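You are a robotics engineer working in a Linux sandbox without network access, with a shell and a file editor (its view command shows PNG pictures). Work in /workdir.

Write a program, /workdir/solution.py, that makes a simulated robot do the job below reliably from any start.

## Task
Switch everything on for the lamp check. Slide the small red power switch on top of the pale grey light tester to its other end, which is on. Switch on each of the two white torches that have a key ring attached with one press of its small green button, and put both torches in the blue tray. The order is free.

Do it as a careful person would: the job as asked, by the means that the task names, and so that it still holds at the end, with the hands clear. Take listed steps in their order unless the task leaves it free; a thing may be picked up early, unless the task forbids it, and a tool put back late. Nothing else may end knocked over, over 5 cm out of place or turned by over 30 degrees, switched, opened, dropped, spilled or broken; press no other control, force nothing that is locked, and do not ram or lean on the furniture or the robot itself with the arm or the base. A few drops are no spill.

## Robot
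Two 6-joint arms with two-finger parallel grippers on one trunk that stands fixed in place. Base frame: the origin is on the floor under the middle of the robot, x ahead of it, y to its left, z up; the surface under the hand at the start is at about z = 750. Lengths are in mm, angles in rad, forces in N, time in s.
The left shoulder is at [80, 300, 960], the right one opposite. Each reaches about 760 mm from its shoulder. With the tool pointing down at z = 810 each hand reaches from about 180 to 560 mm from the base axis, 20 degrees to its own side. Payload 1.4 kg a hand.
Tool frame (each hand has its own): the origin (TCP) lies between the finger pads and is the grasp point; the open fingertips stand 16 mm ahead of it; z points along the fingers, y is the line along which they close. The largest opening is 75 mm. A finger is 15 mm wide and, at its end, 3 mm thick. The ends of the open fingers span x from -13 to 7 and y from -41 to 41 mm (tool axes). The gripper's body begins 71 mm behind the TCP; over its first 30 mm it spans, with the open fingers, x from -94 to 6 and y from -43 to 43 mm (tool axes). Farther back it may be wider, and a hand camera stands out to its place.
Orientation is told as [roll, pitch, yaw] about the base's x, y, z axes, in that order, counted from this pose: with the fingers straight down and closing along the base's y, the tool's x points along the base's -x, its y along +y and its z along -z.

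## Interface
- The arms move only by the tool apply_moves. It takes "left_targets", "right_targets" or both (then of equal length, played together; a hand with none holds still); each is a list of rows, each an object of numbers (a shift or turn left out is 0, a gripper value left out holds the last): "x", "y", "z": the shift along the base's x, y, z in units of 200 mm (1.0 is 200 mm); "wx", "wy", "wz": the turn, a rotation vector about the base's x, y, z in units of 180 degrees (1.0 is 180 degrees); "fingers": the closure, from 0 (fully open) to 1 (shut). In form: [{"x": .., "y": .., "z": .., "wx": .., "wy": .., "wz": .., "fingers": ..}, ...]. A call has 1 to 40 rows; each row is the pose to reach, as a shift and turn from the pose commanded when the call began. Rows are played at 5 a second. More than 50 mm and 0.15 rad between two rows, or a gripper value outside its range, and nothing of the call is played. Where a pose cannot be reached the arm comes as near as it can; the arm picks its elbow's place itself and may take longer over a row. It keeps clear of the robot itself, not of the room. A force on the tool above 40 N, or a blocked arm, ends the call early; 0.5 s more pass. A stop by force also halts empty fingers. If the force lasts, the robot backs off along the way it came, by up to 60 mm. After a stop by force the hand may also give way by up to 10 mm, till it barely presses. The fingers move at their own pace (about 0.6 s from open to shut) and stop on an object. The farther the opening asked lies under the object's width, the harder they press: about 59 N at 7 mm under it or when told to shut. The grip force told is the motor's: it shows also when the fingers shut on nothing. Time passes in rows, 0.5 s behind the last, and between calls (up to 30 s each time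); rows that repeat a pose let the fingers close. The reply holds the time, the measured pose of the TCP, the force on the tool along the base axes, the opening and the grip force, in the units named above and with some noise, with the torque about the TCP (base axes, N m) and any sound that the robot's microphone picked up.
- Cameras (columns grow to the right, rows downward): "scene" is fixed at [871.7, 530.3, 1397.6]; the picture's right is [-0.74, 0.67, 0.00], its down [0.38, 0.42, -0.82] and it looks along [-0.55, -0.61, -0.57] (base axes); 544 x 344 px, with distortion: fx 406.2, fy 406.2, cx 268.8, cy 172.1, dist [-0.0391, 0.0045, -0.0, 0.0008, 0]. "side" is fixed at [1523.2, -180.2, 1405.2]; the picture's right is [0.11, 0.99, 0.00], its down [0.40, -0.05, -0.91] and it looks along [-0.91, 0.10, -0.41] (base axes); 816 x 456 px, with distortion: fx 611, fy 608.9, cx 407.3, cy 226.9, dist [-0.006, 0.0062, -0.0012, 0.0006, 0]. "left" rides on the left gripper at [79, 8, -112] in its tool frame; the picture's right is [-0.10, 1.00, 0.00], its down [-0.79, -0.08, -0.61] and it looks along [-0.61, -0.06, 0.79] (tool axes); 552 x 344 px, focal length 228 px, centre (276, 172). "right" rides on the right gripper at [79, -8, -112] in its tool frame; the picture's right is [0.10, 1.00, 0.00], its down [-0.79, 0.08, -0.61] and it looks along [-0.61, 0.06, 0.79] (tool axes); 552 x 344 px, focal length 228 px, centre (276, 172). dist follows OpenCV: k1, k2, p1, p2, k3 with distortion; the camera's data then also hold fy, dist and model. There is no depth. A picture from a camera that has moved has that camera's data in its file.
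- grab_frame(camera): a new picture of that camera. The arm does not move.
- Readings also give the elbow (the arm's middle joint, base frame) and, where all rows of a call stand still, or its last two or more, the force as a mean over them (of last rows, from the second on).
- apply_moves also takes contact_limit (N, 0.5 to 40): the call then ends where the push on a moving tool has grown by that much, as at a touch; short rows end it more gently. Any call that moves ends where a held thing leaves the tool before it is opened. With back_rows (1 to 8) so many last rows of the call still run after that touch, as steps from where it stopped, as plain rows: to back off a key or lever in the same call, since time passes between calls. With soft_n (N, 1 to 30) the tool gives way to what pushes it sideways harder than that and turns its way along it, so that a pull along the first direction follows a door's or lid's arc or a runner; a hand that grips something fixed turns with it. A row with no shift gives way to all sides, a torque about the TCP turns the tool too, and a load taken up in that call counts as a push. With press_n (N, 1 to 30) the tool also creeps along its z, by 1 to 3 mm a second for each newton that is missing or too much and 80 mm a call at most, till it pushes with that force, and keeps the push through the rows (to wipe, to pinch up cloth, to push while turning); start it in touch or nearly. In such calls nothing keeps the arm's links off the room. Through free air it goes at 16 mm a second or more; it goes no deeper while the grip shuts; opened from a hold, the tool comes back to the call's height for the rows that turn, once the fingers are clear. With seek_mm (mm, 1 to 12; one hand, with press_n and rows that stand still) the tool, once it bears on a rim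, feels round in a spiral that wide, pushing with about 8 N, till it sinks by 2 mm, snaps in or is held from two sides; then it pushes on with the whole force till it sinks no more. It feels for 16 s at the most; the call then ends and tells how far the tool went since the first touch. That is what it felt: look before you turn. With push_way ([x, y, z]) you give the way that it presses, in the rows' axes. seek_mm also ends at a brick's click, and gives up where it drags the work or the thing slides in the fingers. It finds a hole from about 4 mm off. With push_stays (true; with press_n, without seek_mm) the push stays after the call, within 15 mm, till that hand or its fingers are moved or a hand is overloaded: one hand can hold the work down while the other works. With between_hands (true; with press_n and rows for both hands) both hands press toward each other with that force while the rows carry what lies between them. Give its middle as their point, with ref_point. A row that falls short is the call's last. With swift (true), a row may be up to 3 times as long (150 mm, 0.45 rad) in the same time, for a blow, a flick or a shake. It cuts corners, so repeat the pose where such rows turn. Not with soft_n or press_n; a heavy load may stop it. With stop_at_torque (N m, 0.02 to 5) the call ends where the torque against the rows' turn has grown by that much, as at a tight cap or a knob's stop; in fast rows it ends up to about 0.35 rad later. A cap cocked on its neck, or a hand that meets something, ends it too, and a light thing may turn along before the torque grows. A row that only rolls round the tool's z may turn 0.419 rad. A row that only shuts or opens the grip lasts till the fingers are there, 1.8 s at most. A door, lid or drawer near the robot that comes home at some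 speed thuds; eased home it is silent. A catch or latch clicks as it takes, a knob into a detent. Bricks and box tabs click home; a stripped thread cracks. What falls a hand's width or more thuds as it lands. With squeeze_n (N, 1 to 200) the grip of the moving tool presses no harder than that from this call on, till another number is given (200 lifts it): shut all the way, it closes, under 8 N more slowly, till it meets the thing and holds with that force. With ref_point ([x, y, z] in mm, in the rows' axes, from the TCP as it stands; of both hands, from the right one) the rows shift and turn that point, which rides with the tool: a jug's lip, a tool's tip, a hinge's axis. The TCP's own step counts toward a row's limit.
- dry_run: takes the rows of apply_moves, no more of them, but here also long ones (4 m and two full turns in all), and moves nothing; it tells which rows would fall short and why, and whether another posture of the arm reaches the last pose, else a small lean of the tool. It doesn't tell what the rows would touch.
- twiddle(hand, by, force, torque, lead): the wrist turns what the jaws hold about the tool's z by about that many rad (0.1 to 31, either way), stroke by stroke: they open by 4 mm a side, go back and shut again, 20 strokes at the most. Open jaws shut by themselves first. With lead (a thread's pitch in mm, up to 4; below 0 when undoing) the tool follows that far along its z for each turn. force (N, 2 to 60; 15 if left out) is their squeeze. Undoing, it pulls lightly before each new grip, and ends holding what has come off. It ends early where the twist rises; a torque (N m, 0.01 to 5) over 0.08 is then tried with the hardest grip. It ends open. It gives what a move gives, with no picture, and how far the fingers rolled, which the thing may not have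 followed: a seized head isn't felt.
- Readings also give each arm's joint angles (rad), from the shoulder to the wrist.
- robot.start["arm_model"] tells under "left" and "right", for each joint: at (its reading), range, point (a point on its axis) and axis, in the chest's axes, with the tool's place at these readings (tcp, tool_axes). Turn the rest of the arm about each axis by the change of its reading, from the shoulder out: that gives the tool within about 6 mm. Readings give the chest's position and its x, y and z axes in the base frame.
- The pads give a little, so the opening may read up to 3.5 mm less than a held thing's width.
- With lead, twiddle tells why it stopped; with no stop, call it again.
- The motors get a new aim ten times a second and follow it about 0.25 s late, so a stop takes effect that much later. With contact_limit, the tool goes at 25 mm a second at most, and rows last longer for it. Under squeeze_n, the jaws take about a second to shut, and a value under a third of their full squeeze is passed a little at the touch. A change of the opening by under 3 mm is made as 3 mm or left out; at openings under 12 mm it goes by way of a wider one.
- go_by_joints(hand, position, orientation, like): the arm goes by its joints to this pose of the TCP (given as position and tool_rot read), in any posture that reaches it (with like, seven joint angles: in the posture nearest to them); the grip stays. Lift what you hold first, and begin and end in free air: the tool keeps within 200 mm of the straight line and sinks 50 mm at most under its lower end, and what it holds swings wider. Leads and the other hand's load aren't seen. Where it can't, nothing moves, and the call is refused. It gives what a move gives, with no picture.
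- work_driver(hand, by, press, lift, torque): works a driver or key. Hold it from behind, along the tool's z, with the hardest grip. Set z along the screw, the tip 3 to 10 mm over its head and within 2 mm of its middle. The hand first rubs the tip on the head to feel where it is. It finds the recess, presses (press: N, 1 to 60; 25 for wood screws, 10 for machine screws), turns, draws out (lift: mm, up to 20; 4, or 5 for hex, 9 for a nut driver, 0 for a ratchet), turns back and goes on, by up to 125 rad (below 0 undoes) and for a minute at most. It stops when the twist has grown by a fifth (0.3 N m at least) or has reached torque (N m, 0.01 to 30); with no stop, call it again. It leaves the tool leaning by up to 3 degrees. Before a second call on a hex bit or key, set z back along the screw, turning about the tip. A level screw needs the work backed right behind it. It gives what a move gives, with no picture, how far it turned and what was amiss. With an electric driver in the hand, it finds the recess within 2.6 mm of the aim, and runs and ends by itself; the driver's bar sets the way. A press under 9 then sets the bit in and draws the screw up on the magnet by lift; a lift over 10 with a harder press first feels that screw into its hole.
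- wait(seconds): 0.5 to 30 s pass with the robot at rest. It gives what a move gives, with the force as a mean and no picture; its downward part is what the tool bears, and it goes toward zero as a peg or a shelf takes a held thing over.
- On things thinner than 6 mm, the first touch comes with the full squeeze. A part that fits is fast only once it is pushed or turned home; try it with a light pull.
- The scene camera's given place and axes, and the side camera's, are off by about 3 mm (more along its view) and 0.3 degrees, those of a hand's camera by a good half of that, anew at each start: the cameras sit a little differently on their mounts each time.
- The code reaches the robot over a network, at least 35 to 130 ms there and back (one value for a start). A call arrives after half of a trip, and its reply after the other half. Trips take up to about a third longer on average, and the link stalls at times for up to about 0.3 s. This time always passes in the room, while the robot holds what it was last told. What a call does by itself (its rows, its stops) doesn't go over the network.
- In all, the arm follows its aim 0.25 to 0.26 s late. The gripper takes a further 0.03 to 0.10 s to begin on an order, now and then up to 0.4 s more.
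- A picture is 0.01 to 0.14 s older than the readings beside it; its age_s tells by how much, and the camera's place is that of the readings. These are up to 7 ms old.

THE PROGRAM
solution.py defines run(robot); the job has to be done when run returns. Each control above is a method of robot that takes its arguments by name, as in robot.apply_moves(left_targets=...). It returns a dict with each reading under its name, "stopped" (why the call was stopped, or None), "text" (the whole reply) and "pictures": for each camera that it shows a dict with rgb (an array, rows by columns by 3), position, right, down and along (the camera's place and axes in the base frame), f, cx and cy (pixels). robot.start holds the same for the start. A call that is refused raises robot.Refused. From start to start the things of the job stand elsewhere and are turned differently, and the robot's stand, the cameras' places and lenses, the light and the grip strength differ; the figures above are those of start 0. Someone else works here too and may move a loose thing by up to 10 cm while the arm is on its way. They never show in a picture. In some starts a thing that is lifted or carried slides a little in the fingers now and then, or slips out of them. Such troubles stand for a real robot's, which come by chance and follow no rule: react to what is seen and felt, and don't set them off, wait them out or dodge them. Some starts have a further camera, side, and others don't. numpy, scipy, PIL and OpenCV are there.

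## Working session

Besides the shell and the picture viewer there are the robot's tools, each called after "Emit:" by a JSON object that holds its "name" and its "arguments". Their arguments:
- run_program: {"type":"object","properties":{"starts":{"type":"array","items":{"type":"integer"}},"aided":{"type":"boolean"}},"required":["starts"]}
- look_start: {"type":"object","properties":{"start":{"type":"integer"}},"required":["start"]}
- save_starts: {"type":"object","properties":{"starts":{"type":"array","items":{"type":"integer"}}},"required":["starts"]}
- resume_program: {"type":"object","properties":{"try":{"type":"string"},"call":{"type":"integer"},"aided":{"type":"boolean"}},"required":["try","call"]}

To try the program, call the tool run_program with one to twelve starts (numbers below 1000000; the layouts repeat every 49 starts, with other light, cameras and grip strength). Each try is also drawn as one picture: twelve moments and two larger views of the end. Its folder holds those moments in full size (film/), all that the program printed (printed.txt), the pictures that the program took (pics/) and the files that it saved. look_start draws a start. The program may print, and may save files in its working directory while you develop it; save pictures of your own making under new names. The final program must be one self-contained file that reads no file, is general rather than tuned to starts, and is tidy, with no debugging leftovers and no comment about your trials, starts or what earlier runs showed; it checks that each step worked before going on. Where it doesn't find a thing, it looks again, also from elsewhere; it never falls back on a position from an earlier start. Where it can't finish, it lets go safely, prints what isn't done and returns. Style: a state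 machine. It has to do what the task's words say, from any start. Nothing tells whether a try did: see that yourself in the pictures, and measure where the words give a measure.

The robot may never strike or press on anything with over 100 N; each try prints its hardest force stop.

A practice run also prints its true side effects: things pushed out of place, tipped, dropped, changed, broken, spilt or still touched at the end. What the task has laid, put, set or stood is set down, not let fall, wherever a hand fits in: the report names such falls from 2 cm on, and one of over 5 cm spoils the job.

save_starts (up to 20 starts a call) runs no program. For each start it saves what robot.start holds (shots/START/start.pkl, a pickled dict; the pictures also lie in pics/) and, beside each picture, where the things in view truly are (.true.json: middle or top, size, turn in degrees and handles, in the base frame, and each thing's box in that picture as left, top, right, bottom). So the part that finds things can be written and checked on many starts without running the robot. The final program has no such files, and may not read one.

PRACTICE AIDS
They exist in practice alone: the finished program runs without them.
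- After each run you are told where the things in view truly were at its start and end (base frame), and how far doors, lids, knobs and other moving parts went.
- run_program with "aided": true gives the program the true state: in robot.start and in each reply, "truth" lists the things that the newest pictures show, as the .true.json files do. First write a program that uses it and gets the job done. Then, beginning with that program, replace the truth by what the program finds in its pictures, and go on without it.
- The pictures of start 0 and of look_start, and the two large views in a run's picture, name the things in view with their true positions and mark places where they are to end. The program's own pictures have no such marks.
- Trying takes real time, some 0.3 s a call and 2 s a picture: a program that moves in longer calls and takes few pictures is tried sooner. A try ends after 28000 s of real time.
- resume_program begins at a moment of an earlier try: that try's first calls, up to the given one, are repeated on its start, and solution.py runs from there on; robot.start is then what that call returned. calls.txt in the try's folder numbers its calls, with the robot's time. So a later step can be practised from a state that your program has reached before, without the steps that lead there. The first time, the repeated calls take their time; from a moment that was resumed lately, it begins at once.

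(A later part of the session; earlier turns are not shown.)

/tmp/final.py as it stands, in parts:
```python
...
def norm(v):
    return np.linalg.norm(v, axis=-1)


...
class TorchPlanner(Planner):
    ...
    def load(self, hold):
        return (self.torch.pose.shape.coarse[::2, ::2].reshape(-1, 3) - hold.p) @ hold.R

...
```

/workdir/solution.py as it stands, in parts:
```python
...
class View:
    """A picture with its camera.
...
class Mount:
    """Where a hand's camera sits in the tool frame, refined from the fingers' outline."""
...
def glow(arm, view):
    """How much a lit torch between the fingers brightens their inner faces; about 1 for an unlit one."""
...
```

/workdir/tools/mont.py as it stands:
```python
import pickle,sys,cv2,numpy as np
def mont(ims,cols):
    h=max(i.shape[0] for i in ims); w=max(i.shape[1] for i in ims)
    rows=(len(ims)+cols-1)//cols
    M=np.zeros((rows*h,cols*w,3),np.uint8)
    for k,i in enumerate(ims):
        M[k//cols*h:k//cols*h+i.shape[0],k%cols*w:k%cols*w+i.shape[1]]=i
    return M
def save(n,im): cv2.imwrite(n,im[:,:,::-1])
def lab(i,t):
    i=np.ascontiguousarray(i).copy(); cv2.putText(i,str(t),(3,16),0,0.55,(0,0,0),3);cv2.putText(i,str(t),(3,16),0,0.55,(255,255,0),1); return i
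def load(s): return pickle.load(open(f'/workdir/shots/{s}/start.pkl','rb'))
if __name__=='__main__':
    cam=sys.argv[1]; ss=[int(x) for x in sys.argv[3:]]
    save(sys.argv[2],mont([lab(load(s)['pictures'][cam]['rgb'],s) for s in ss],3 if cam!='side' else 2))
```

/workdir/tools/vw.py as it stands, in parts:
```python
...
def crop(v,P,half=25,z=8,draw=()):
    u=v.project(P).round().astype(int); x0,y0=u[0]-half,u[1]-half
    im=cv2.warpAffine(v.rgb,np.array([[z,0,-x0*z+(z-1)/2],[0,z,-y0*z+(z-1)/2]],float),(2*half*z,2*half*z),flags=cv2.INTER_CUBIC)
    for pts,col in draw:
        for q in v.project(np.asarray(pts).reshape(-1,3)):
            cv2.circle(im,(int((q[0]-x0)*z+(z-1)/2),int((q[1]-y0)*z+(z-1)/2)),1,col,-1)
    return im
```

```bash
cd /workdir && sed -n 1180,1636p solution.py
```

```text
            options += [(score, arm, holds[i]) for i, score in enumerate(scores - 0.4 * blind - 0.15 * failures)
                        if scores[i] > NO_WAY]
        return sorted(options, key=lambda option: -option[0])


class TorchPlanner(Planner):
    """Finds a torch's next step: a press, a move to the tray or to a better spot on the bench, or a nudge."""

    def __init__(self, scene, arms, failed, torch):
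        super().__init__(scene, arms, failed, torch)
        self.torch = torch
        self.slots, ring_room = scene.slots()
        self.slot_bonus = 0.6 + 0.004 * np.minimum(ring_room, 12)
        self.stations, room = scene.stations(torch)
        worth = np.max([self.onward(arm) for arm in arms], 0)
        if not torch.lit:
            worth = np.minimum(worth, np.max([self.reach(arm, presses(torch.side)).max(1) for arm in arms], 0))
        way = norm(self.stations[:, :3] - torch.pose.p)
        self.station_bonus = np.where(worth > 0.02, 1.5 * worth - 0.9, -1.9) + np.minimum(room, 90) / 200 - way / 5000
        for stop in torch.stops:
            self.station_bonus -= 0.3 * (norm(self.stations[:, :3] - stop.p) < 70) * \
                (np.abs(wrap(self.stations[:, 3] - stop.yaw)) < 0.7)

    def reach(self, arm, holds):
        return arm.ease(*holds.at(self.stations[:, None])) - holds.cost

    def onward(self, arm):
        """For each station, how easily this arm takes a torch from there to the tray."""
        into_tray = [self.rate(arm, hold, self.slots, self.load(hold), most=120).max() for hold in PLAIN_GRASPS]
        return np.minimum(self.reach(arm, PLAIN_GRASPS), 0.2 + np.array(into_tray)).max(1, initial=NO_WAY)

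    def load(self, hold):
        return (self.torch.pose.shape.coarse[::2, ::2].reshape(-1, 3) - hold.p) @ hold.R

    def destination(self, arm, hold):
        """The best (score, spot) for the torch, held like this."""
        choices = [(self.stations, self.station_bonus)]
        if self.torch.lit:
            # A tilted hold is too weak for the height of the tray's rim, if there is another way.
            choices.append((self.slots, self.slot_bonus - 1.2 * (tilt(hold) > STEEP)))
        spots, bonus = (np.concatenate(parts) for parts in zip(*choices))
        scores = self.rate(arm, hold, spots, self.load(hold), bonus, most=120)
        return (scores.max(), spots[scores.argmax()]) if len(spots) else (NO_WAY, None)

    def press(self):
        options = [] if self.torch.lit or in_tray(self.torch.pose, self.scene.tray) else \
            self.ranked(presses(self.torch.side), self.torch.spot())
        return options[0][1:] if options and options[0][0] > -0.05 else None

    def grasp(self):
        """The arm and hold that lead on best, of each arm's best rated holds and its plain ones."""
        for holds in grasps(self.torch.side):
            options = self.ranked(holds, self.torch.spot())
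            options = [option for arm in self.arms for i, option in enumerate(o for o in options if o[1] is arm)
                       if i < 14 or abs(option[2].R[1, 1]) > 0.999]
            totals = [score + self.destination(arm, hold)[0] for score, arm, hold in options]
            if options and max(totals) > NO_WAY / 2:
                return options[np.argmax(totals)][1:]
        return None

    def nudge(self):
        """The arm and hold for pushing a hemmed-in torch into the open; pushed off centre, it swerves."""
        torch, options = self.torch, []
        beside = Planner(self.scene, self.arms, self.failed, None)
        for (x, y), holds in NUDGES.items():
            goal = torch.pose.place([-x, -2 * y, 0])
            room = min(self.scene.room(torch, goal), 50)
            for score, arm, hold in beside.ranked(holds, torch.spot())[:20] if room > 12 else []:
                along = self.rate(arm, hold, torch.spot() + stroke(torch.pose, hold) @ np.eye(3, 4)).min()
                if along > NO_WAY:
                    options.append((score + along + room / 25 - goal[0] / 200, arm, hold))
        return max(options, key=lambda option: option[0])[1:] if options else None


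# ---------------------------------------------------------------- the job

# Places to look from, for the left hand and mirrored for the right: x, y, z, yaw and pitch in degrees.
LOOKOUTS = [[(375, 120, 910, -15, 7), (500, 130, 900, -15, 18)],
            [(340, 260, 900, 0, 0), (480, 290, 910, 0, 14), (450, 60, 895, -35, 15)],
            [(330, 60, 900, -60, 5), (440, 190, 900, 35, 10), (550, 120, 875, -20, 25)]]
TORCH_SQUEEZE, SLIDER_SQUEEZE = 22, 45
# Opening and squeeze for the first press and for further ones if that did not switch.
PRESS_STROKES = [(27.8, 6), (27.3, 6.5), (26.8, 7.5), (26.0, 9)]
# Extra height of the pinch and weight on the tester, for the first push of its switch and for further ones.
SLIDER_PUSHES = [(0.0, 16), (0.8, 19), (0.0, 22), (1.2, 24), (-0.6, 24), (0.4, 24)]
NEARLY_SHUT, RING_HANG = 35.0, 35.0
MOST_TROUBLES, MOST_STATES = 10, 200


def glow(arm, view):
    """How much a lit torch between the fingers brightens their inner faces; about 1 for an unlit one."""
    light, view = view.rgb.astype(np.float32).mean(2), view.placed(arm.mount.c, arm.mount.R)

    def brightness(x, z):
        patch = plane_grid(x - 3, z - 3, 7, 7, 1, arm.opening() / 2)[..., [0, 2, 1]]
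        return sum(np.median(sample(light, view.project(patch * [1, sign, 1]))) for sign in (-1, 1))

    return brightness(1, -14) / max(brightness(-22, -28), 1)


class Job:
    """A state machine: each state is a method that does one step, checks it and returns the next state."""

    def __init__(self, robot):
        self.robot, self.bench = robot, BenchMap()
        self.arms = [Arm(robot, hand, self.bench) for hand in SIDE]
        self.fixed = chart_bench(robot, self.arms, self.bench)
        self.scene = Scene([self.bench.locate(arm.view_of(robot.start["pictures"][arm.hand])) for arm in self.arms]
                           + list(self.fixed.values()), self.bench)
        self.arm = self.torch = self.hold = self.spot = self.lifted_at = self.slider_on = None
        self.switched = self.confirmed = False
        self.failed, self.troubles, self.pushes = [], 0, 0

    def run(self):
        state = self.survey
        for _ in range(MOST_STATES):
            try:
                state = state()
            except (Trouble, self.robot.Refused, ValueError, cv2.error) as trouble:
                print("Trouble:", trouble)
                self.troubles += 1
                state = self.recover if self.troubles <= 2 * MOST_TROUBLES else None
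            if state is None:
                break
        print("Not done: " + "; ".join(self.undone()) if self.undone() else "Done.")

    def undone(self):
        torches = self.scene.torches
        counts = (("not found", 2 - len(torches)), ("not switched on", sum(not torch.lit for torch in torches)),
                  ("not in the tray", sum(not in_tray(torch.pose, self.scene.tray) for torch in torches)))
        return ["the tester is not switched on"] * (not self.switched) + \
            [f"{count} of the torches {fault}" for fault, count in counts if count]

    # ------------------------------------------------------------ helpers

    def go(self, arm, p, R):
        """Takes an empty hand to a pose, or above it, after the other one has left the work area."""
        if arm is not self.arm:
            self.park()
            arm.stay()
        self.arm = arm
        arm.travel(p, R, self.scene.terrain(), gripper_points(FULL_OPENING), 40)
        if arm.opening() < FULL_OPENING - 2:
            arm.grip(FULL_OPENING)

    def park(self):
        if self.arm:
            self.go(self.arm, *self.arm.home)
        self.arm = None

    def fixed_views(self):
        return [View(self.robot.grab_frame(camera=name)["pictures"][name]).placed(view.c, view.R)
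                for name, view in self.fixed.items()]

    def watch_tray(self):
        """Follows the tray if a fixed camera shows it clearly elsewhere."""
        for view in self.fixed_views():
            old = self.scene.tray
            new = relocate(old, view, 110)
            if new and norm(new.p - old.p) > 15 and new.contrast(view)[0] > old.contrast(view)[0] + 0.1:
                self.scene.move_tray(new)

    def holding(self):
        return self.arm.opening() > 20

    def back_off(self, distance=30):
        p, R = self.arm.pose()
        self.arm.line(p - distance * R[:, 2], R, step=8)

    def sight(self, torch, view, search=0):
        """Updates a torch's pose from a picture."""
        pose = relocate(torch.pose, self.scene.masked(view), search)
        if not pose:
            raise Trouble("the torch is not where it was")
        torch.pose = pose

    def align(self, target, refresh, tolerance):
        """Brings the hand down into its hold on a thing, which `refresh` finds anew in each picture."""
        arm, hold = self.arm, self.hold
        p, R = hold.on(target)
        arm.line(p - 28 * R[:, 2], R, opening=hold.opening, squeeze_n=200)
        arm.settle(p - 28 * R[:, 2], R, 2.0, 2)
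        target = refresh(arm.look())
        if norm(hold.on(target)[0] - p) > 4:
            p, R = hold.on(target)
            arm.settle(p - 28 * R[:, 2], R, 2.0, 2)
        for _ in range(7):
            arm.settle(*hold.on(target))
            view = arm.look()
            target = refresh(view)
            miss = target.local(arm.pose()[0]) - hold.p
            if (np.abs(miss) < tolerance).all() and norm(to_rotvec(arm.pose()[1] @ hold.on(target)[1].T)) < 0.08:
                return view
        raise Trouble("the hand did not get into its place")

    def refresh_torch(self, view):
        self.sight(self.torch, view)
        return self.torch.pose

    # ------------------------------------------------------------ states

    def survey(self):
        """Looks over the bench, from further places if something is missing; older pictures are dropped."""
        earlier, known = [], self.scene.torches
        for lookouts in LOOKOUTS + LOOKOUTS[:1]:
            views = []
            for arm in sorted(self.arms, key=lambda arm: arm is not self.arm):
                side = SIDE[arm.hand]
                poses = [(np.array([x, y * side, z], float), tool_axes(rad(yaw * side), rad(pitch)))
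                         for x, y, z, yaw, pitch in lookouts]
                for p, R in poses + self.tray_lookout(arm):
                    self.go(arm, p, R)
                    views.append(arm.look())
            self.park()
            views = [view for view in views if view.located]
            fixed = self.fixed_views()
            self.scene = Scene(earlier + views + fixed, self.bench, known)
            if self.scene.tester and self.scene.tray and len(self.scene.torches) == 2:
                break
            earlier = views
        self.confirmed = True
        return self.choose

    def tray_lookout(self, arm):
        """A pose that looks down into the tray, if it is on this arm's side."""
        tray = self.scene.tray
        if tray is None or (tray.p[1] > 0) != (arm.hand == "left"):
            return []
        way = tray.p - shoulder(arm.hand)
        R = tool_axes(math.atan2(way[1], way[0]), np.radians([6, 14, 22, 30, 38]))
        p = tray.p - turned(R, [-14, 0, 152])
        best = np.argmax(np.minimum(joint_margin(arm.hand, p, R), 0.3))
        return [(p[best], R[best])]

    def choose(self):
        """Picks the next step: the switch comes first, but after some trouble it waits for the torches."""
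        to_slide = not self.switched and self.scene.tester and self.pushes < len(SLIDER_PUSHES)
        if to_slide and self.troubles < 3:
            return self.slide
        tray = self.scene.tray
        waiting = [torch for torch in self.scene.torches if tray and not (torch.lit and in_tray(torch.pose, tray))]
        waiting.sort(key=lambda torch: (not torch.lit, torch is not self.torch, norm(torch.pose.p[:2])))
        for torch in waiting:
            self.watch_tray()
            planner = TorchPlanner(self.scene, self.arms, self.failed, torch)
            for plan, state in ((planner.press, self.press), (planner.grasp, self.pick), (planner.nudge, self.nudge)):
                step = plan()
                if step:
                    self.torch, self.confirmed = torch, False
                    return self.approach(*step, state)
        if to_slide:
            return self.slide
        return self.finish if self.confirmed else self.survey

    def approach(self, arm, hold, state):
        """Hovers over the torch and checks that it lies as the plan assumed."""
        torch, expected, self.hold = self.torch, self.torch.pose, hold
        p, R = hold.on(expected)
        self.go(arm, p - 28 * R[:, 2] + 30 * UP, R)
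        view = arm.look()
        self.sight(torch, view, search=30)
        if slot_evidence(torch.pose, view) * torch.side < -0.18:
            torch.turn_over()
            return self.choose
        moved = norm(torch.pose.p - expected.p) > 6 or abs(wrap(torch.pose.yaw - expected.yaw)) > 0.15
        return self.choose if moved or arm.ease(*hold.on(torch.pose)) < 0 else state

    def slide(self):
        """Pinches the tester's switch and pushes it to its far end."""
        scene = self.scene
        height, weight = SLIDER_PUSHES[self.pushes]
        self.confirmed = False
        options = Planner(scene, self.arms, self.failed, scene.tester).ranked(
            SLIDER_GRASPS, np.r_[scene.tester.place(SLIDER_OFF + [SLIDER_TRAVEL / 2, 0, 0]), scene.tester.yaw])
        if not options:
            raise Trouble("the tester's switch is out of reach")
        _, arm, hold = options[0]
        self.hold = Holds(hold.p + height * UP, hold.R, hold.opening, hold.cost)

        def refresh(view):
            tester = scene.tester.track([view], (16, 9, 5, 2))
            slider = tester.fit > 0.35 and find_slider(tester, view)
            if not slider:
                raise Trouble("the tester is not where it was")
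            scene.tester = tester
            return slider

        def inspect():
            p, R = self.hold.on(Thing(SLIDER, scene.tester.place(SLIDER_OFF), scene.tester.yaw))
            self.go(arm, p + HOVER * UP, R)
            return refresh(arm.look())

        slider = inspect()
        if self.slider_on is None:
            self.slider_on = SLIDER_TRAVEL + np.clip(slider.travel, -1.5, 1.5)
        remaining = self.slider_on - slider.travel
        if remaining > 0.6:
            self.align(slider, refresh, [2.0, 4, 1.0])
            self.pushes += 1
            arm.grip(0, SLIDER_SQUEEZE, hold=6)
            if not 6 < arm.opening() < 15:
                raise Trouble("the fingers missed the tester's switch")
            # The tester stands loose: it stays put as long as the push is well under the weight on it.
            arm.push(heading(slider.yaw), remaining + 2.0, 0.7 * weight, weight)
            arm.grip(self.hold.opening)
            self.back_off()
            remaining = self.slider_on - inspect().travel
        self.switched = remaining <= 0.6
        return self.choose

    def press(self):
        """Presses the torch's button once and checks by its glow that it is lit."""
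        arm, torch = self.arm, self.torch
        before = glow(arm, self.align(torch.pose, self.refresh_torch, [1.9, 2.0, 2.0]))
        torch.lit = before > (1.9 if torch.strokes else 2.3)
        if not torch.lit:
            opening, squeeze = PRESS_STROKES[min(torch.strokes, len(PRESS_STROKES) - 1)]
            torch.strokes += 1
            # Even a stroke that ends early may have switched, so the glow decides.
            with contextlib.suppress(Trouble):
                arm.grip(opening, squeeze, hold=8)
            arm.grip(self.hold.opening, hold=4)
            view = arm.look()
            torch.lit = glow(arm, view) > 1.4 * before
            self.sight(torch, view, search=15)
        self.back_off()
        if not torch.lit and torch.strokes > 6:
            raise Trouble("the torch does not light")
        return self.choose

    def nudge(self):
        """Pushes a hemmed-in torch by one end, with shut fingers, to where it has more room."""
        arm, torch = self.arm, self.torch
        self.align(torch.pose, self.refresh_torch, [3.0, 3.0, 2.0])
        before, (p, R) = torch.pose, self.hold.on(torch.pose)
        for shift in stroke(before, self.hold):
            arm.settle(p + shift, R, 2.0, 2)
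        torch.pose = Thing(before.shape, before.p + 0.6 * shift, before.yaw)
        self.back_off()
        self.go(arm, torch.pose.p + HOVER * UP, R)
        self.sight(torch, arm.look(), search=40)
        if norm(torch.pose.p - before.p) < 5:
            raise Trouble("the fingers did not move the torch")
        return self.choose

    def pick(self):
        arm, torch, hold = self.arm, self.torch, self.hold
        self.align(torch.pose, self.refresh_torch, [3.0, 3.0, 2.0])
        arm.clicks = 0
        if tilt(hold) > STEEP:
            # The lower finger of a tilted hand rises as it closes, which makes room to reach deeper.
            arm.grip(NEARLY_SHUT, TORCH_SQUEEZE)
            p, R = hold.on(torch.pose)
            arm.settle(p - tilt(hold) * (hold.opening - NEARLY_SHUT) / 2 * UP, R, tries=2)
        arm.grip(0, TORCH_SQUEEZE, hold=6)
        if not self.holding() or arm.opening() > hold.opening - 4:
            raise Trouble("the fingers did not close on the torch")
        self.gauge(torch.pose, arm.look())
        self.lifted_at = arm.pose()
        return self.carry

    def gauge(self, expected, view):
        """Measures how the torch sits in the hand."""
        held = relocate(expected, self.scene.masked(view)) or expected
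        p, R = self.arm.pose()
        self.hold = Holds(held.local(p), rot_z(-held.yaw) @ R, self.hold.opening, 0.0)

    def carry(self):
        """Carries the torch low over the bench to its next spot; a tray that has moved is followed."""
        arm, torch, scene = self.arm, self.torch, self.scene
        self.watch_tray()
        score, spot = TorchPlanner(scene, self.arms, self.failed, torch).destination(arm, self.hold)
        if score <= NO_WAY:
            raise Trouble("there is no place for the torch")
        self.spot = Thing(torch.pose.shape, spot[:3], spot[3])
        p, R = self.hold.on(self.spot)
        if in_tray(self.spot, scene.tray):
            self.move_load(p, R, over=scene.tray.place(TRAY.rings) + RING_HANG * UP)
            view = arm.look()
            tray = relocate(scene.tray, view, 110)
            if not tray:
                raise Trouble("the tray is not where it was")
            if scene.move_tray(tray) > 6:
                return self.carry
        else:
            # Coming in head first lets the key ring trail behind rather than end up under the torch.
            self.move_load(p - 45 * heading(self.spot.yaw), R)
        self.move_load(p, R)
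        view = arm.look()
        p, R = arm.pose()
        axes = R @ self.hold.R.T
        self.gauge(Thing(torch.pose.shape, p - axes @ self.hold.p, math.atan2(axes[1, 0], axes[0, 0])), view)
        return self.set_down

    def move_load(self, p, R, over=None):
        """Takes the held torch to just above a pose, keeping higher than the area that `over` spans."""
        arm, hold, terrain = self.arm, self.hold, self.scene.terrain(self.torch)
        if over is not None:
            terrain.set_level(over)
        load = (self.torch.pose.shape.coarse.reshape(-1, 3) - hold.p) @ hold.R
        arm.travel(p, R, terrain, np.vstack([gripper_points(arm.opening()), load]), 14, step=20, low=True)
        if not self.holding():
            raise Trouble("the torch slipped out")

    def lower_and_release(self, p, R):
        arm = self.arm
        arm.settle(np.r_[p[:2], arm.pose()[0][2]], R, 2.0, 3)
        arm.settle(p - UP, R, tries=1)
        for _ in range(2):
            if arm.pose()[0][2] > p[2] + 1:
                arm.settle(np.r_[arm.pose()[0][:2], p[2] - 1], R, tries=1)
        arm.grip(self.hold.opening, hold=4)
        self.lifted_at = None
        if arm.clicks:
            self.torch.lit = False

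    def set_down(self):
        arm, torch = self.arm, self.torch
        self.lower_and_release(*self.hold.on(self.spot))
        torch.pose = self.spot
        torch.stops.append(self.spot)
        self.back_off(28)
        arm.rise(30)
        self.sight(torch, arm.look(), search=30)
        return self.choose

    def recover(self):
        """Gets the hand clear, with a torch still in it laid down first."""
        arm = self.arm
        if arm:
            self.failed.append((arm, (self.lifted_at or arm.pose())[1]))
            if self.lifted_at:
                self.put_back()
            arm.grip(max(arm.opening(), 50))
            arm.rise(40)
        return self.survey if self.troubles < MOST_TROUBLES else self.finish

    def put_back(self):
        """Lays the torch, if it is still held, back where it was lifted, or failing that where the hand is."""
        arm, (p, R), self.lifted_at = self.arm, self.lifted_at, None
        for _ in range(2):
            with contextlib.suppress(Trouble):
                arm.grip(0, TORCH_SQUEEZE, hold=6)
                if self.holding():
                    self.move_load(p, R)
                    arm.look()
                    self.lower_and_release(p, R)
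                break
            p = np.r_[arm.pose()[0][:2], p[2]]
        self.torch.pose.p[:2] = arm.pose()[0][:2]

    def finish(self):
        self.park()


def run(robot):
    Job(robot).run()
```

```bash
cd /workdir && ls runs/047_start301/pics | tail -30; cat tools/vw.py | head -40; python - <<'P'
from PIL import Image
import glob
fs=sorted(glob.glob('/workdir/runs/047_start*/film.png'))
W,H=640,400
for k in range(2):
    im=Image.new('RGB',(W*2,H*3))
    for i,f in enumerate(fs[k*6:k*6+6]):
        a=Image.open(f); 
        im.paste(a.crop((640,600,1280,1000)),((i%2)*W,(i//2)*H))
    im.save(f'/workdir/v/end047_{k}.png')
print(fs)
P
```

```text
303_right.json
303_right.png
309_right.json
309_right.png
311_right.json
311_right.png
312_scene.json
312_scene.png
313_side.json
313_side.png
315_right.json
315_right.png
317_right.json
317_right.png
331_right.json
331_right.png
334_right.json
334_right.png
336_right.json
336_right.png
338_right.json
338_right.png
342_left.json
342_left.png
345_left.json
345_left.png
347_scene.json
347_scene.png
348_side.json
348_side.png
import pickle,sys,glob
sys.path.insert(0,'/workdir/tools')
for f in sorted(glob.glob('/workdir/src/*.py')): exec(compile(open(f).read(),f,'exec'))
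from mont import *
np.set_printoptions(suppress=True,linewidth=170)
def views(run):
    out={}
    for k,d in pickle.load(open(f'/workdir/runs/{run}/views.pkl','rb')).items():
        if isinstance(d,dict):
            v=View.__new__(View); v.__dict__.update(d); v.features={}; out[k]=v
        else: out[k]=d
    return out
def notes(run):
    out=[]
    for n,i,vs in pickle.load(open(f'/workdir/runs/{run}/notes.pkl','rb')):
        L=[]
        for d in vs:
            v=View.__new__(View); v.__dict__.update(d); v.features={}; L.append(v)
        out.append((n,i,L))
    return out
def crop(v,P,half=25,z=8,draw=()):
    u=v.project(P).round().astype(int); x0,y0=u[0]-half,u[1]-half
    im=cv2.warpAffine(v.rgb,np.array([[z,0,-x0*z+(z-1)/2],[0,z,-y0*z+(z-1)/2]],float),(2*half*z,2*half*z),flags=cv2.INTER_CUBIC)
    for pts,col in draw:
        for q in v.project(np.asarray(pts).reshape(-1,3)):
            cv2.circle(im,(int((q[0]-x0)*z+(z-1)/2),int((q[1]-y0)*z+(z-1)/2)),1,col,-1)
    return im
['/workdir/runs/047_start301/film.png', '/workdir/runs/047_start305/film.png', '/workdir/runs/047_start312/film.png', '/workdir/runs/047_start321/film.png', '/workdir/runs/047_start327/film.png', '/workdir/runs/047_start333/film.png', '/workdir/runs/047_start338/film.png', '/workdir/runs/047_start346/film.png', '/workdir/runs/047_start359/film.png', '/workdir/runs/047_start364/film.png', '/workdir/runs/047_start378/film.png', '/workdir/runs/047_start390/film.png']
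```

View /workdir/v/end047_0.png

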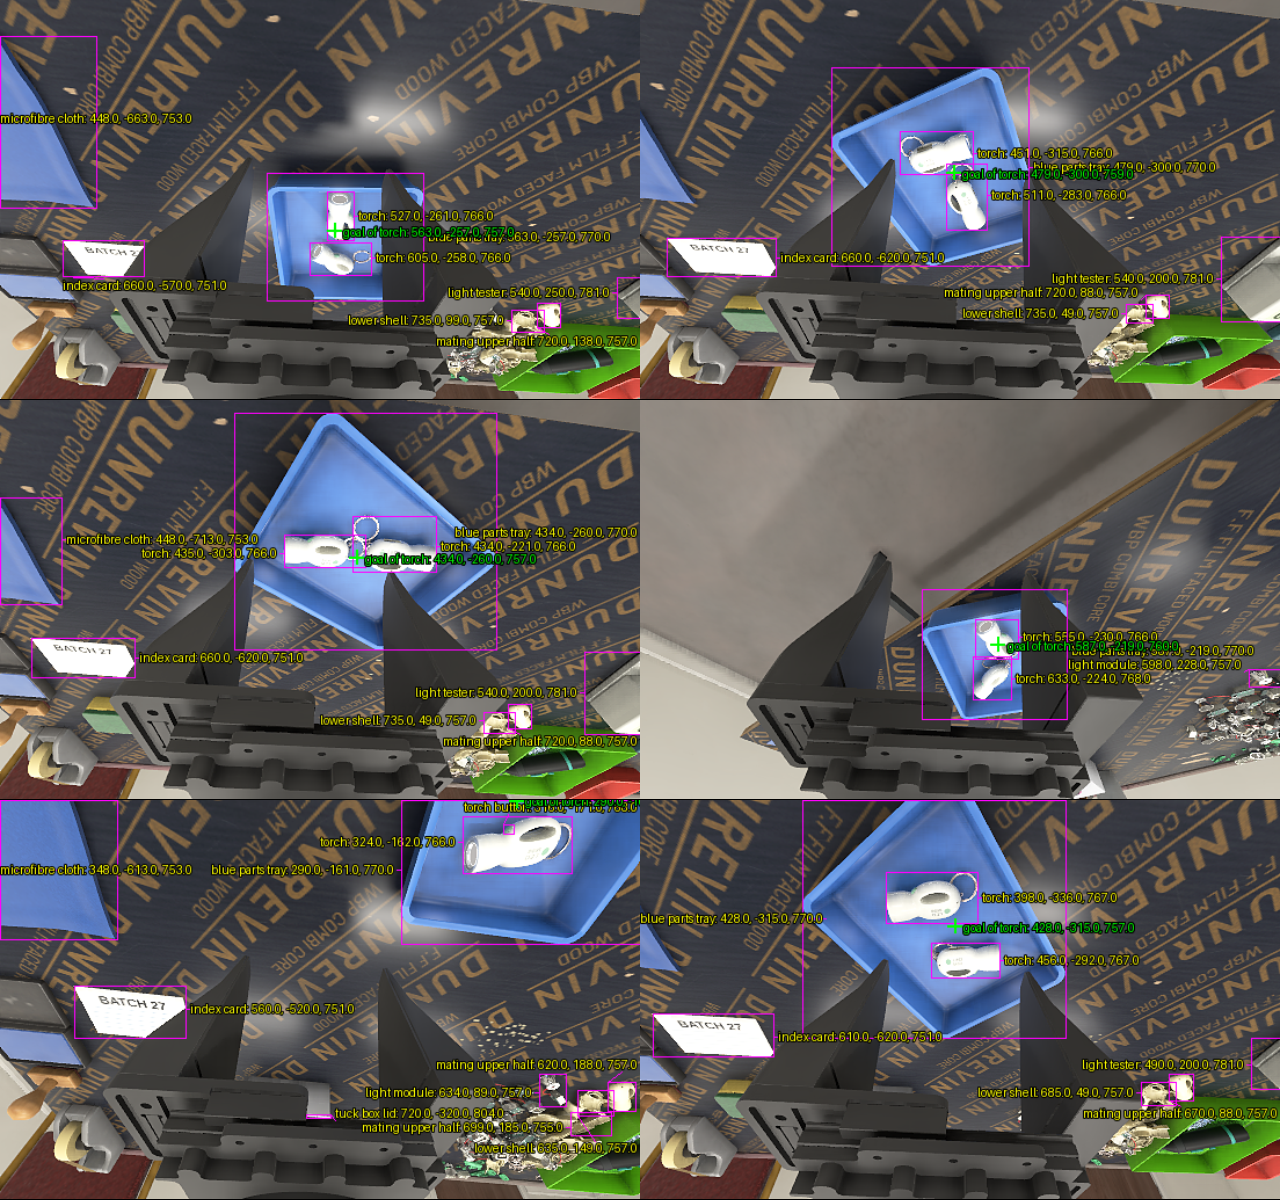

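View /workdir/v/end047_1.png

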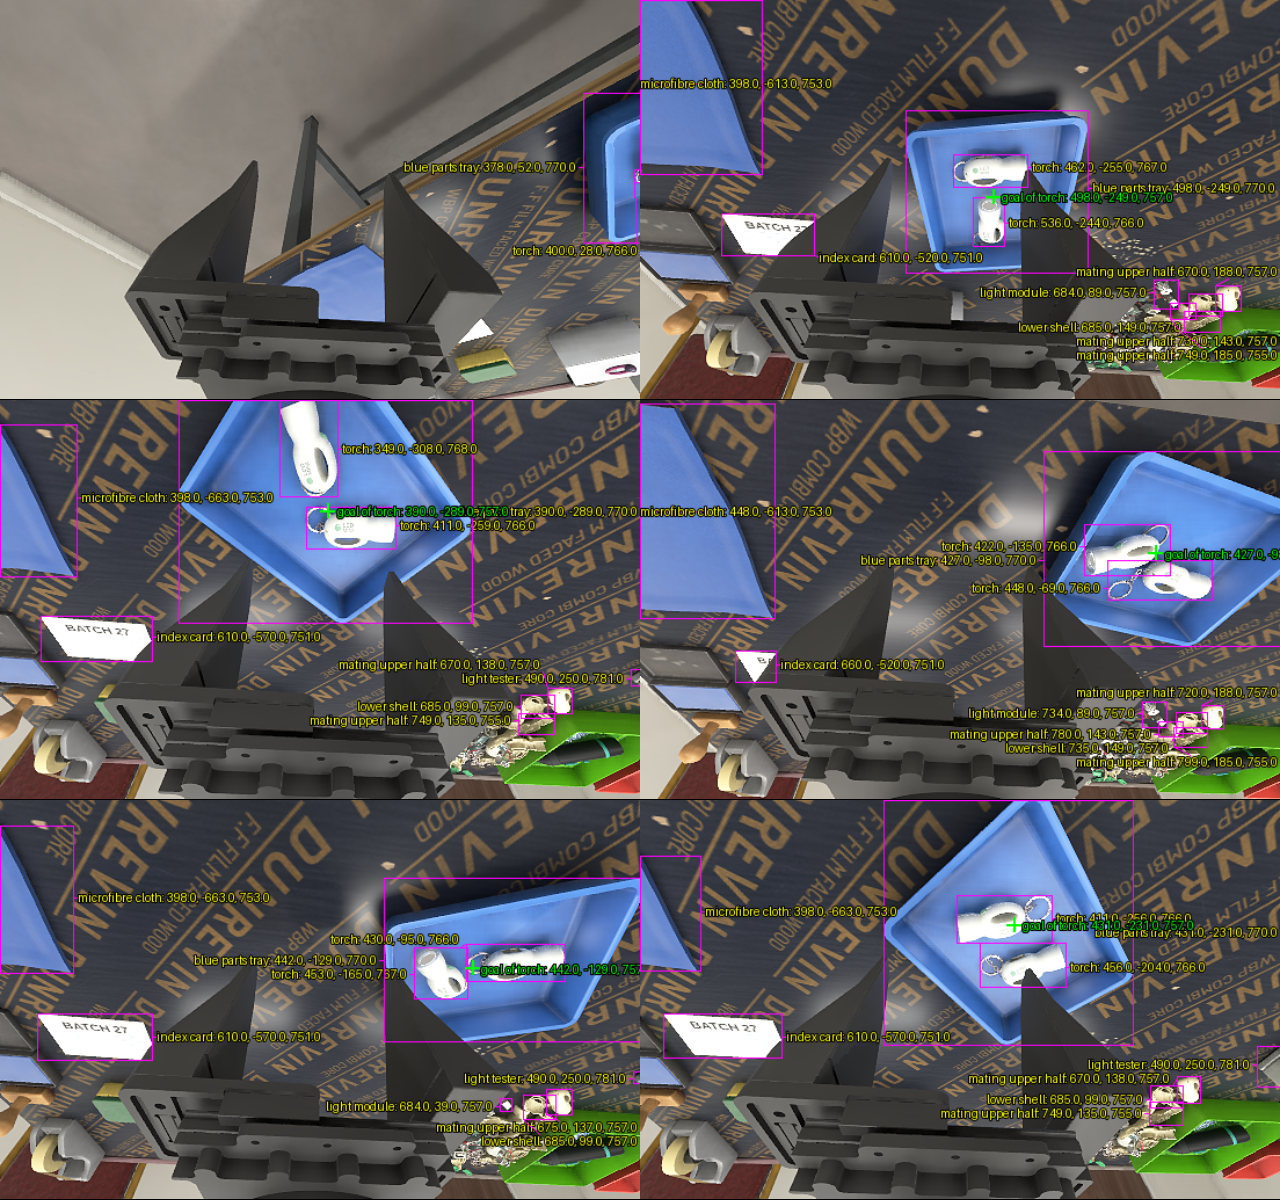

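```bash
cd /workdir && cat > tools/presspairs.py <<'P'
import sys,glob,json,os,re
import numpy as np
from PIL import Image, ImageDraw
run=sys.argv[1]
rows=[]
for d in sorted(glob.glob(f'/workdir/runs/{run}_start*')):
    pics=sorted(glob.glob(d+'/pics/*_left.json')+glob.glob(d+'/pics/*_right.json'),key=lambda f:int(os.path.basename(f).split('_')[0]))
    P=[(int(os.path.basename(f).split('_')[0]),f,json.load(open(f))) for f in pics]
    pairs=[]
    for (i,f,a),(j,g,b) in zip(P,P[1:]):
        if f[-8:]==g[-8:] and np.linalg.norm(np.array(a['position'])-b['position'])<4:
            pairs.append((i,j,f,g))
    print(d.split('start')[-1],[(i,j) for i,j,_,_ in pairs])
P
python tools/presspairs.py 047; cat runs/047_start305/pics/$(ls runs/047_start305/pics | grep right.json | sed -n 12p); sed -n 60,130p runs/047_start305/calls.txt | tr '\n' ';'; ls runs/047_start305/pics | grep png | tr '\n' ' '
```

```text
301 [(70, 73), (107, 111), (135, 142), (142, 145), (185, 193), (193, 199), (233, 236), (256, 258), (309, 311)]
305 [(39, 45), (89, 92), (129, 133), (155, 157), (194, 201), (231, 234), (234, 237), (258, 260)]
312 [(76, 78), (114, 118), (140, 143), (177, 179), (214, 218), (238, 240)]
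321 [(78, 82), (101, 105), (128, 130), (169, 173), (191, 193), (228, 230)]
327 [(37, 45), (45, 49), (87, 91), (110, 112), (153, 155), (191, 194), (215, 217)]
333 [(80, 84), (107, 109), (150, 152), (185, 188), (208, 216), (216, 218)]
338 [(78, 80), (114, 118), (133, 136), (169, 171), (205, 209), (226, 228)]
346 [(37, 45), (45, 51), (95, 99), (118, 121), (156, 158), (192, 200), (200, 203), (226, 228), (235, 248)]
359 [(44, 52), (60, 69), (109, 112), (144, 147), (167, 170), (206, 208), (240, 243), (259, 261)]
364 [(39, 44), (86, 89), (109, 111), (150, 156), (191, 194), (213, 215)]
378 [(39, 47), (89, 92), (123, 127), (148, 151), (185, 188), (223, 227), (246, 248)]
390 [(79, 87), (87, 95), (95, 99), (119, 121), (160, 162), (197, 200), (222, 230), (230, 232)]
{"position": [354.7, -43.1, 892.0], "right": [-0.7312, 0.6822, 0.0049], "down": [0.4463, 0.4731, 0.7596], "along": [0.5159, 0.5576, -0.6504], "f": 227.7, "cx": 276.0, "cy": 172.0, "age_s": 0.117}60 106.1 s go_by_joints;61 110.9 s apply_moves;62 111.0 s grab_frame;63 112.9 s apply_moves;64 114.1 s apply_moves;65 115.3 s apply_moves;66 115.4 s grab_frame;67 117.4 s apply_moves;68 118.6 s apply_moves;69 119.8 s apply_moves;70 121.2 s apply_moves;71 122.4 s apply_moves;72 123.4 s apply_moves;73 123.5 s grab_frame;74 126.7 s apply_moves;75 126.8 s grab_frame;76 127.1 s grab_frame;77 127.2 s grab_frame;78 130.3 s apply_moves;79 132.5 s apply_moves;80 132.7 s grab_frame;81 134.0 s apply_moves;82 135.2 s apply_moves;83 136.2 s apply_moves;84 137.7 s apply_moves;85 138.7 s apply_moves;86 140.3 s apply_moves;87 142.1 s apply_moves;88 143.5 s apply_moves;89 143.6 s grab_frame;90 144.0 s grab_frame;91 144.1 s grab_frame;92 149.0 s apply_moves;93 150.5 s apply_moves;94 151.3 s go_by_joints;95 155.9 s apply_moves;96 157.5 s apply_moves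;97 157.6 s grab_frame;98 159.6 s apply_moves;99 160.8 s apply_moves;100 161.8 s apply_moves;101 162.0 s grab_frame;102 164.1 s apply_moves;103 165.3 s apply_moves;104 166.5 s apply_moves;105 167.7 s apply_moves;106 168.9 s apply_moves;107 169.9 s apply_moves;108 170.0 s grab_frame;109 173.7 s apply_moves;110 175.3 s apply_moves;111 175.4 s grab_frame;112 177.5 s apply_moves;113 177.6 s grab_frame;114 177.7 s grab_frame;115 182.9 s apply_moves;116 184.6 s apply_moves;117 186.4 s apply_moves;118 187.2 s go_by_joints;119 191.8 s apply_moves;120 191.9 s grab_frame;121 193.9 s apply_moves;122 195.2 s apply_moves;123 196.4 s apply_moves;124 197.4 s apply_moves;125 197.5 s grab_frame;126 199.4 s apply_moves;127 200.6 s apply_moves;128 201.8 s apply_moves;129 203.0 s apply_moves;130 204.0 s apply_moves;000_left.png 000_right.png 000_scene.png 000_side.png 004_left.png 007_left.png 012_right.png 014_right.png 017_right.png 019_scene.png 020_side.png 024_left.png 030_left.png 039_left.png 045_left.png 070_left.png 071_scene.png 072_side.png 077_right.png 081_right.png 089_right.png 092_right.png 093_scene.png 094_side.png 097_right.png 108_right.png 109_scene.png 110_side.png 117_left.png 121_left.png 129_left.png 133_left.png 135_scene.png 136_side.png 143_right.png 149_right.png 155_right.png 157_right.png 158_scene.png 159_side.png 161_right.png 164_right.png 175_right.png 176_scene.png 177_side.png 182_left.png 187_left.png 194_left.png 201_left.png 202_scene.png 203_side.png 206_left.png 214_left.png 215_scene.png 216_side.png 219_left.png 223_left.png 231_left.png 234_left.png 237_left.png 239_scene.png 240_side.png 245_right.png 251_right.png 258_right.png 260_right.png 261_scene.png 262_side.png 264_right.png 266_right.png 275_right.png 278_right.png 280_right.png 282_right.png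 287_left.png 289_left.png 291_scene.png 292_side.png 
```

```bash
cd /workdir && grep -n "def presses" -A22 solution.py | head -50; grep -n "def grip" -A22 solution.py; grep -n "def look" -A22 solution.py
```

```text
1129:def presses(side):
1130-    """Holds at which closing the fingers pushes the button in, with the torch's other flank as the backing."""
1131-    pitch = np.radians([0, 8, 15])
1132-    p = np.stack([8.7 - 11 * np.tan(pitch), np.full(3, 1.0 * side), np.full(3, 24.0)], -1)
1133-    return Holds(p, tool_axes(rad(8) * side, pitch), 48.0, 0.3 * pitch)
1134-
1135-
1136-def stroke(torch, hold):
1137-    """The hand's shifts for pushing a torch along its length from a hold at one end."""
1138-    return np.arange(12, 61, 12)[:, None] * heading(torch.yaw + math.pi * (hold.p[0] > 0))
1139-
1140-
1141-PLAIN_GRASPS = pinches([-12, 0, TORCH_AXIS], 50, 3.5, rolls=[0])
1142-# Fingertips that touched the housing would brake the switch.
1143-SLIDER_GRASPS = pinches([0, 0, 0], 34, 5.2, FINGERTIP, rolls=(0, -10, 10))
1144-NUDGES = {(x, y): pinches([x, y, 6], 0, 4, FINGERTIP * UP, range(0, 360, 20), rolls=range(-45, 46, 15))
1145-          for x in (-46, 46) for y in (-7, 0, 7)}
1146-
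1147-
1148-class Planner:
1149-    """Rates holds and spots for one thing by the joints' margin and the room round the hand."""
1150-
1151-    def __init__(self, scene, arms, failed, thing):
722:def gripper_points(opening):
723-    """Points all over the fingers, and a little under the gripper's body and its camera, in the tool frame."""
724-    front = polyline(np.vstack([FINGER_INNER, [[-55, 1.5, -40], [-97, 2, -58]]]), 6)
725-    back = polyline(np.vstack([FINGER_OUTER, [[9, 24, -55]]]), 6)
726-    thickness = np.interp(-front[:, 2], [-15, -8, 9, 38, 55], [3, 5.5, 8, 16, 24])
727-    edges = np.vstack([front, front + np.outer(thickness, [0, 1, 0]), back, back * [1, 0, 1]])
728-    half = max(opening / 2 + 24, 45)
729-    plate = combinations(np.linspace(-97, 8, 10), np.linspace(-half, half, 10), [-55.0])
730-    camera = combinations([20, 35, 50, 65, 78, 91, 104], [-22, -11, 0, 11, 22], [-100.0])
731-    return np.vstack([finger(edges, 1, opening), finger(edges, -1, opening),
732-                      np.stack(plate, -1), np.stack(camera, -1)])
733-
734-
735-class Terrain:
736-    """The height of the bench and of what stands on it, as a map."""
737-
738-    STEP = 3.0
739-    GRID = bench_grid(STEP)
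740-
741-    def __init__(self, heights):
742-        self.heights = np.array(heights, np.float32)
743-        self.widened = {}
744-
--
1040:    def grip(self, opening, force=200, hold=3):
1041-        self.play([self.aim] * hold, opening, squeeze_n=force)
1042-
1043-
1044-def chart_bench(robot, arms, bench):
1045-    """Starts the bench's map and gives the fixed cameras' views at their refined poses.
1046-
1047-    At the start the hands are where they are read, which gives the map its scale and place.
1048-    """
1049-    pictures = robot.start["pictures"]
1050-    fixed = {name: View(pictures[name]) for name in ("scene", "side") if name in pictures}
1051-    rough = BenchMap()
1052-    for i, view in enumerate(fixed.values()):
1053-        rough.add((i and rough.locate(view, (4.0, 0.007), 30)) or view)
1054-    anchors = []
1055-    for arm in arms:
1056-        view = rough.locate(arm.view_of(pictures[arm.hand]), (10.0, 0.08), 48)
1057-        if view:
1058-            anchors.append((arm, view, *arm.mount.tool_pose(view)))
1059-    turn = np.eye(3)
1060-    if len(anchors) == 2:
1061-        seen, read = anchors[0][2] - anchors[1][2], arms[0].reading()[0] - arms[1].reading()[0]
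1062-        turn = rot_z(math.atan2(read[1], read[0]) - math.atan2(seen[1], seen[0]))
914:    def look(self):
915-        """A new picture, which also corrects the hand's pose if the bench's print confirms it."""
916-        view = self.view_of(self.robot.grab_frame(camera=self.hand)["pictures"][self.hand])
917-        for spread, search in (((6.0, 0.03), 24), ((10.0, 0.08), 48)):
918-            located = self.bench.locate(view, spread, search)
919-            # The print repeats, so a match far from where the joints put the hand is a false one.
920-            if located and norm(self.mount.tool_pose(located)[0] - self.reading()[0]) < 38:
921-                self.trust(located)
922-                self.bench.add(located)
923-                return located
924-        return view
925-
926-    def ease(self, p, R):
927-        """The margin of joints and trunk at poses and on the way down to them, up to a comfortable one."""
928-        p, R = self.as_read(p, R)
929-        margins = [joint_margin(self.hand, p, R), joint_margin(self.hand, p + HOVER * UP, R),
930-                   (trunk_room(p, R) - 20) / 100]
931-        return np.where(p[..., 1] * SIDE[self.hand] > -150, np.minimum(np.min(margins, 0), 0.3), -1.0)
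932-
933-    def play(self, aims, opening=None, **options):
934-        """Plays a list of aims, which are poses as read."""
935-        while aims:
936-            p0, R0 = self.aim
```

```bash
cd /workdir && cat > tools/presspairs.py <<'P'
import sys,glob,json,os
import numpy as np
from PIL import Image, ImageDraw
exec(open('/workdir/solution.py').read())
run=sys.argv[1]
class A:
    def __init__(s,hand): s.mount=Mount(hand)
    def opening(s): return 48.0
def load(f):
    d=json.load(open(f)); d['rgb']=np.array(Image.open(f[:-4]+'png').convert('RGB')); return d
rows=[]
for d in sorted(glob.glob(f'/workdir/runs/{run}_start*')):
    pics=sorted(glob.glob(d+'/pics/*_left.json')+glob.glob(d+'/pics/*_right.json'),key=lambda f:int(os.path.basename(f).split('_')[0]))
    P=[(int(os.path.basename(f).split('_')[0]),f,json.load(open(f))) for f in pics]
    out=[]
    for (i,f,a),(j,g,b) in zip(P,P[1:]):
        if f[-8:]==g[-8:] and np.linalg.norm(np.array(a['position'])-b['position'])<4 and 3<=j-i<=4:
            arm=A('left' if 'left' in f else 'right')
            out.append((i,j,round(float(glow(arm,View(load(f)))),2),round(float(glow(arm,View(load(g)))),2),f,g))
    print(d.split('start')[-1],[o[:4] for o in out])
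    rows.append((d.split('start')[-1],sorted(sorted(out,key=lambda o:-o[3]/o[2])[:2])))
w,h=300,210
for k in range(0,len(rows),6):
    im=Image.new('RGB',(4*w,6*h)); dr=ImageDraw.Draw(im)
    for r,(name,out) in enumerate(rows[k:k+6]):
        for c,(f,val) in enumerate([(o[4+n],o[2+n]) for o in out for n in (0,1)]):
            im.paste(Image.open(f[:-4]+'png').convert('RGB').crop((126,70,126+w,70+h)),(c*w,r*h))
            dr.text((c*w+3,r*h+3),f"{name} {os.path.basename(f)[:3]} {'after' if c%2 else 'before'} {val}",fill=(255,255,0))
    im.save(f'/workdir/v/press{run}_{k//6}.png')
P
python tools/presspairs.py 047
```

```text
301 [(70, 73, 0.86, 1.12), (107, 111, 1.38, 2.55), (142, 145, 0.95, 1.08), (233, 236, 1.29, 2.82)]
305 [(89, 92, 1.02, 0.66), (129, 133, 1.57, 2.98), (231, 234, 1.02, 1.05), (234, 237, 1.05, 2.55)]
312 [(114, 118, 1.54, 2.62), (140, 143, 1.1, 1.17), (214, 218, 1.21, 2.55)]
321 [(78, 82, 1.33, 1.35), (101, 105, 1.34, 2.73), (169, 173, 1.19, 2.6)]
327 [(45, 49, 1.16, 1.17), (87, 91, 1.05, 2.51), (191, 194, 1.51, 3.23)]
333 [(80, 84, 1.4, 2.75), (185, 188, 0.83, 1.7)]
338 [(114, 118, 1.48, 2.96), (133, 136, 1.17, 1.45), (205, 209, 1.59, 3.06)]
346 [(95, 99, 1.5, 2.75), (118, 121, 0.75, 1.05), (200, 203, 1.57, 2.81)]
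359 [(109, 112, 0.9, 0.92), (144, 147, 1.14, 2.47), (167, 170, 1.15, 1.2), (240, 243, 1.11, 2.55)]
364 [(86, 89, 1.32, 2.54), (191, 194, 1.23, 2.56)]
378 [(89, 92, 0.63, 0.51), (123, 127, 1.64, 3.07), (148, 151, 1.1, 1.22), (185, 188, 1.0, 0.77), (223, 227, 1.37, 2.74)]
390 [(95, 99, 0.91, 1.89), (197, 200, 1.62, 2.95)]
```

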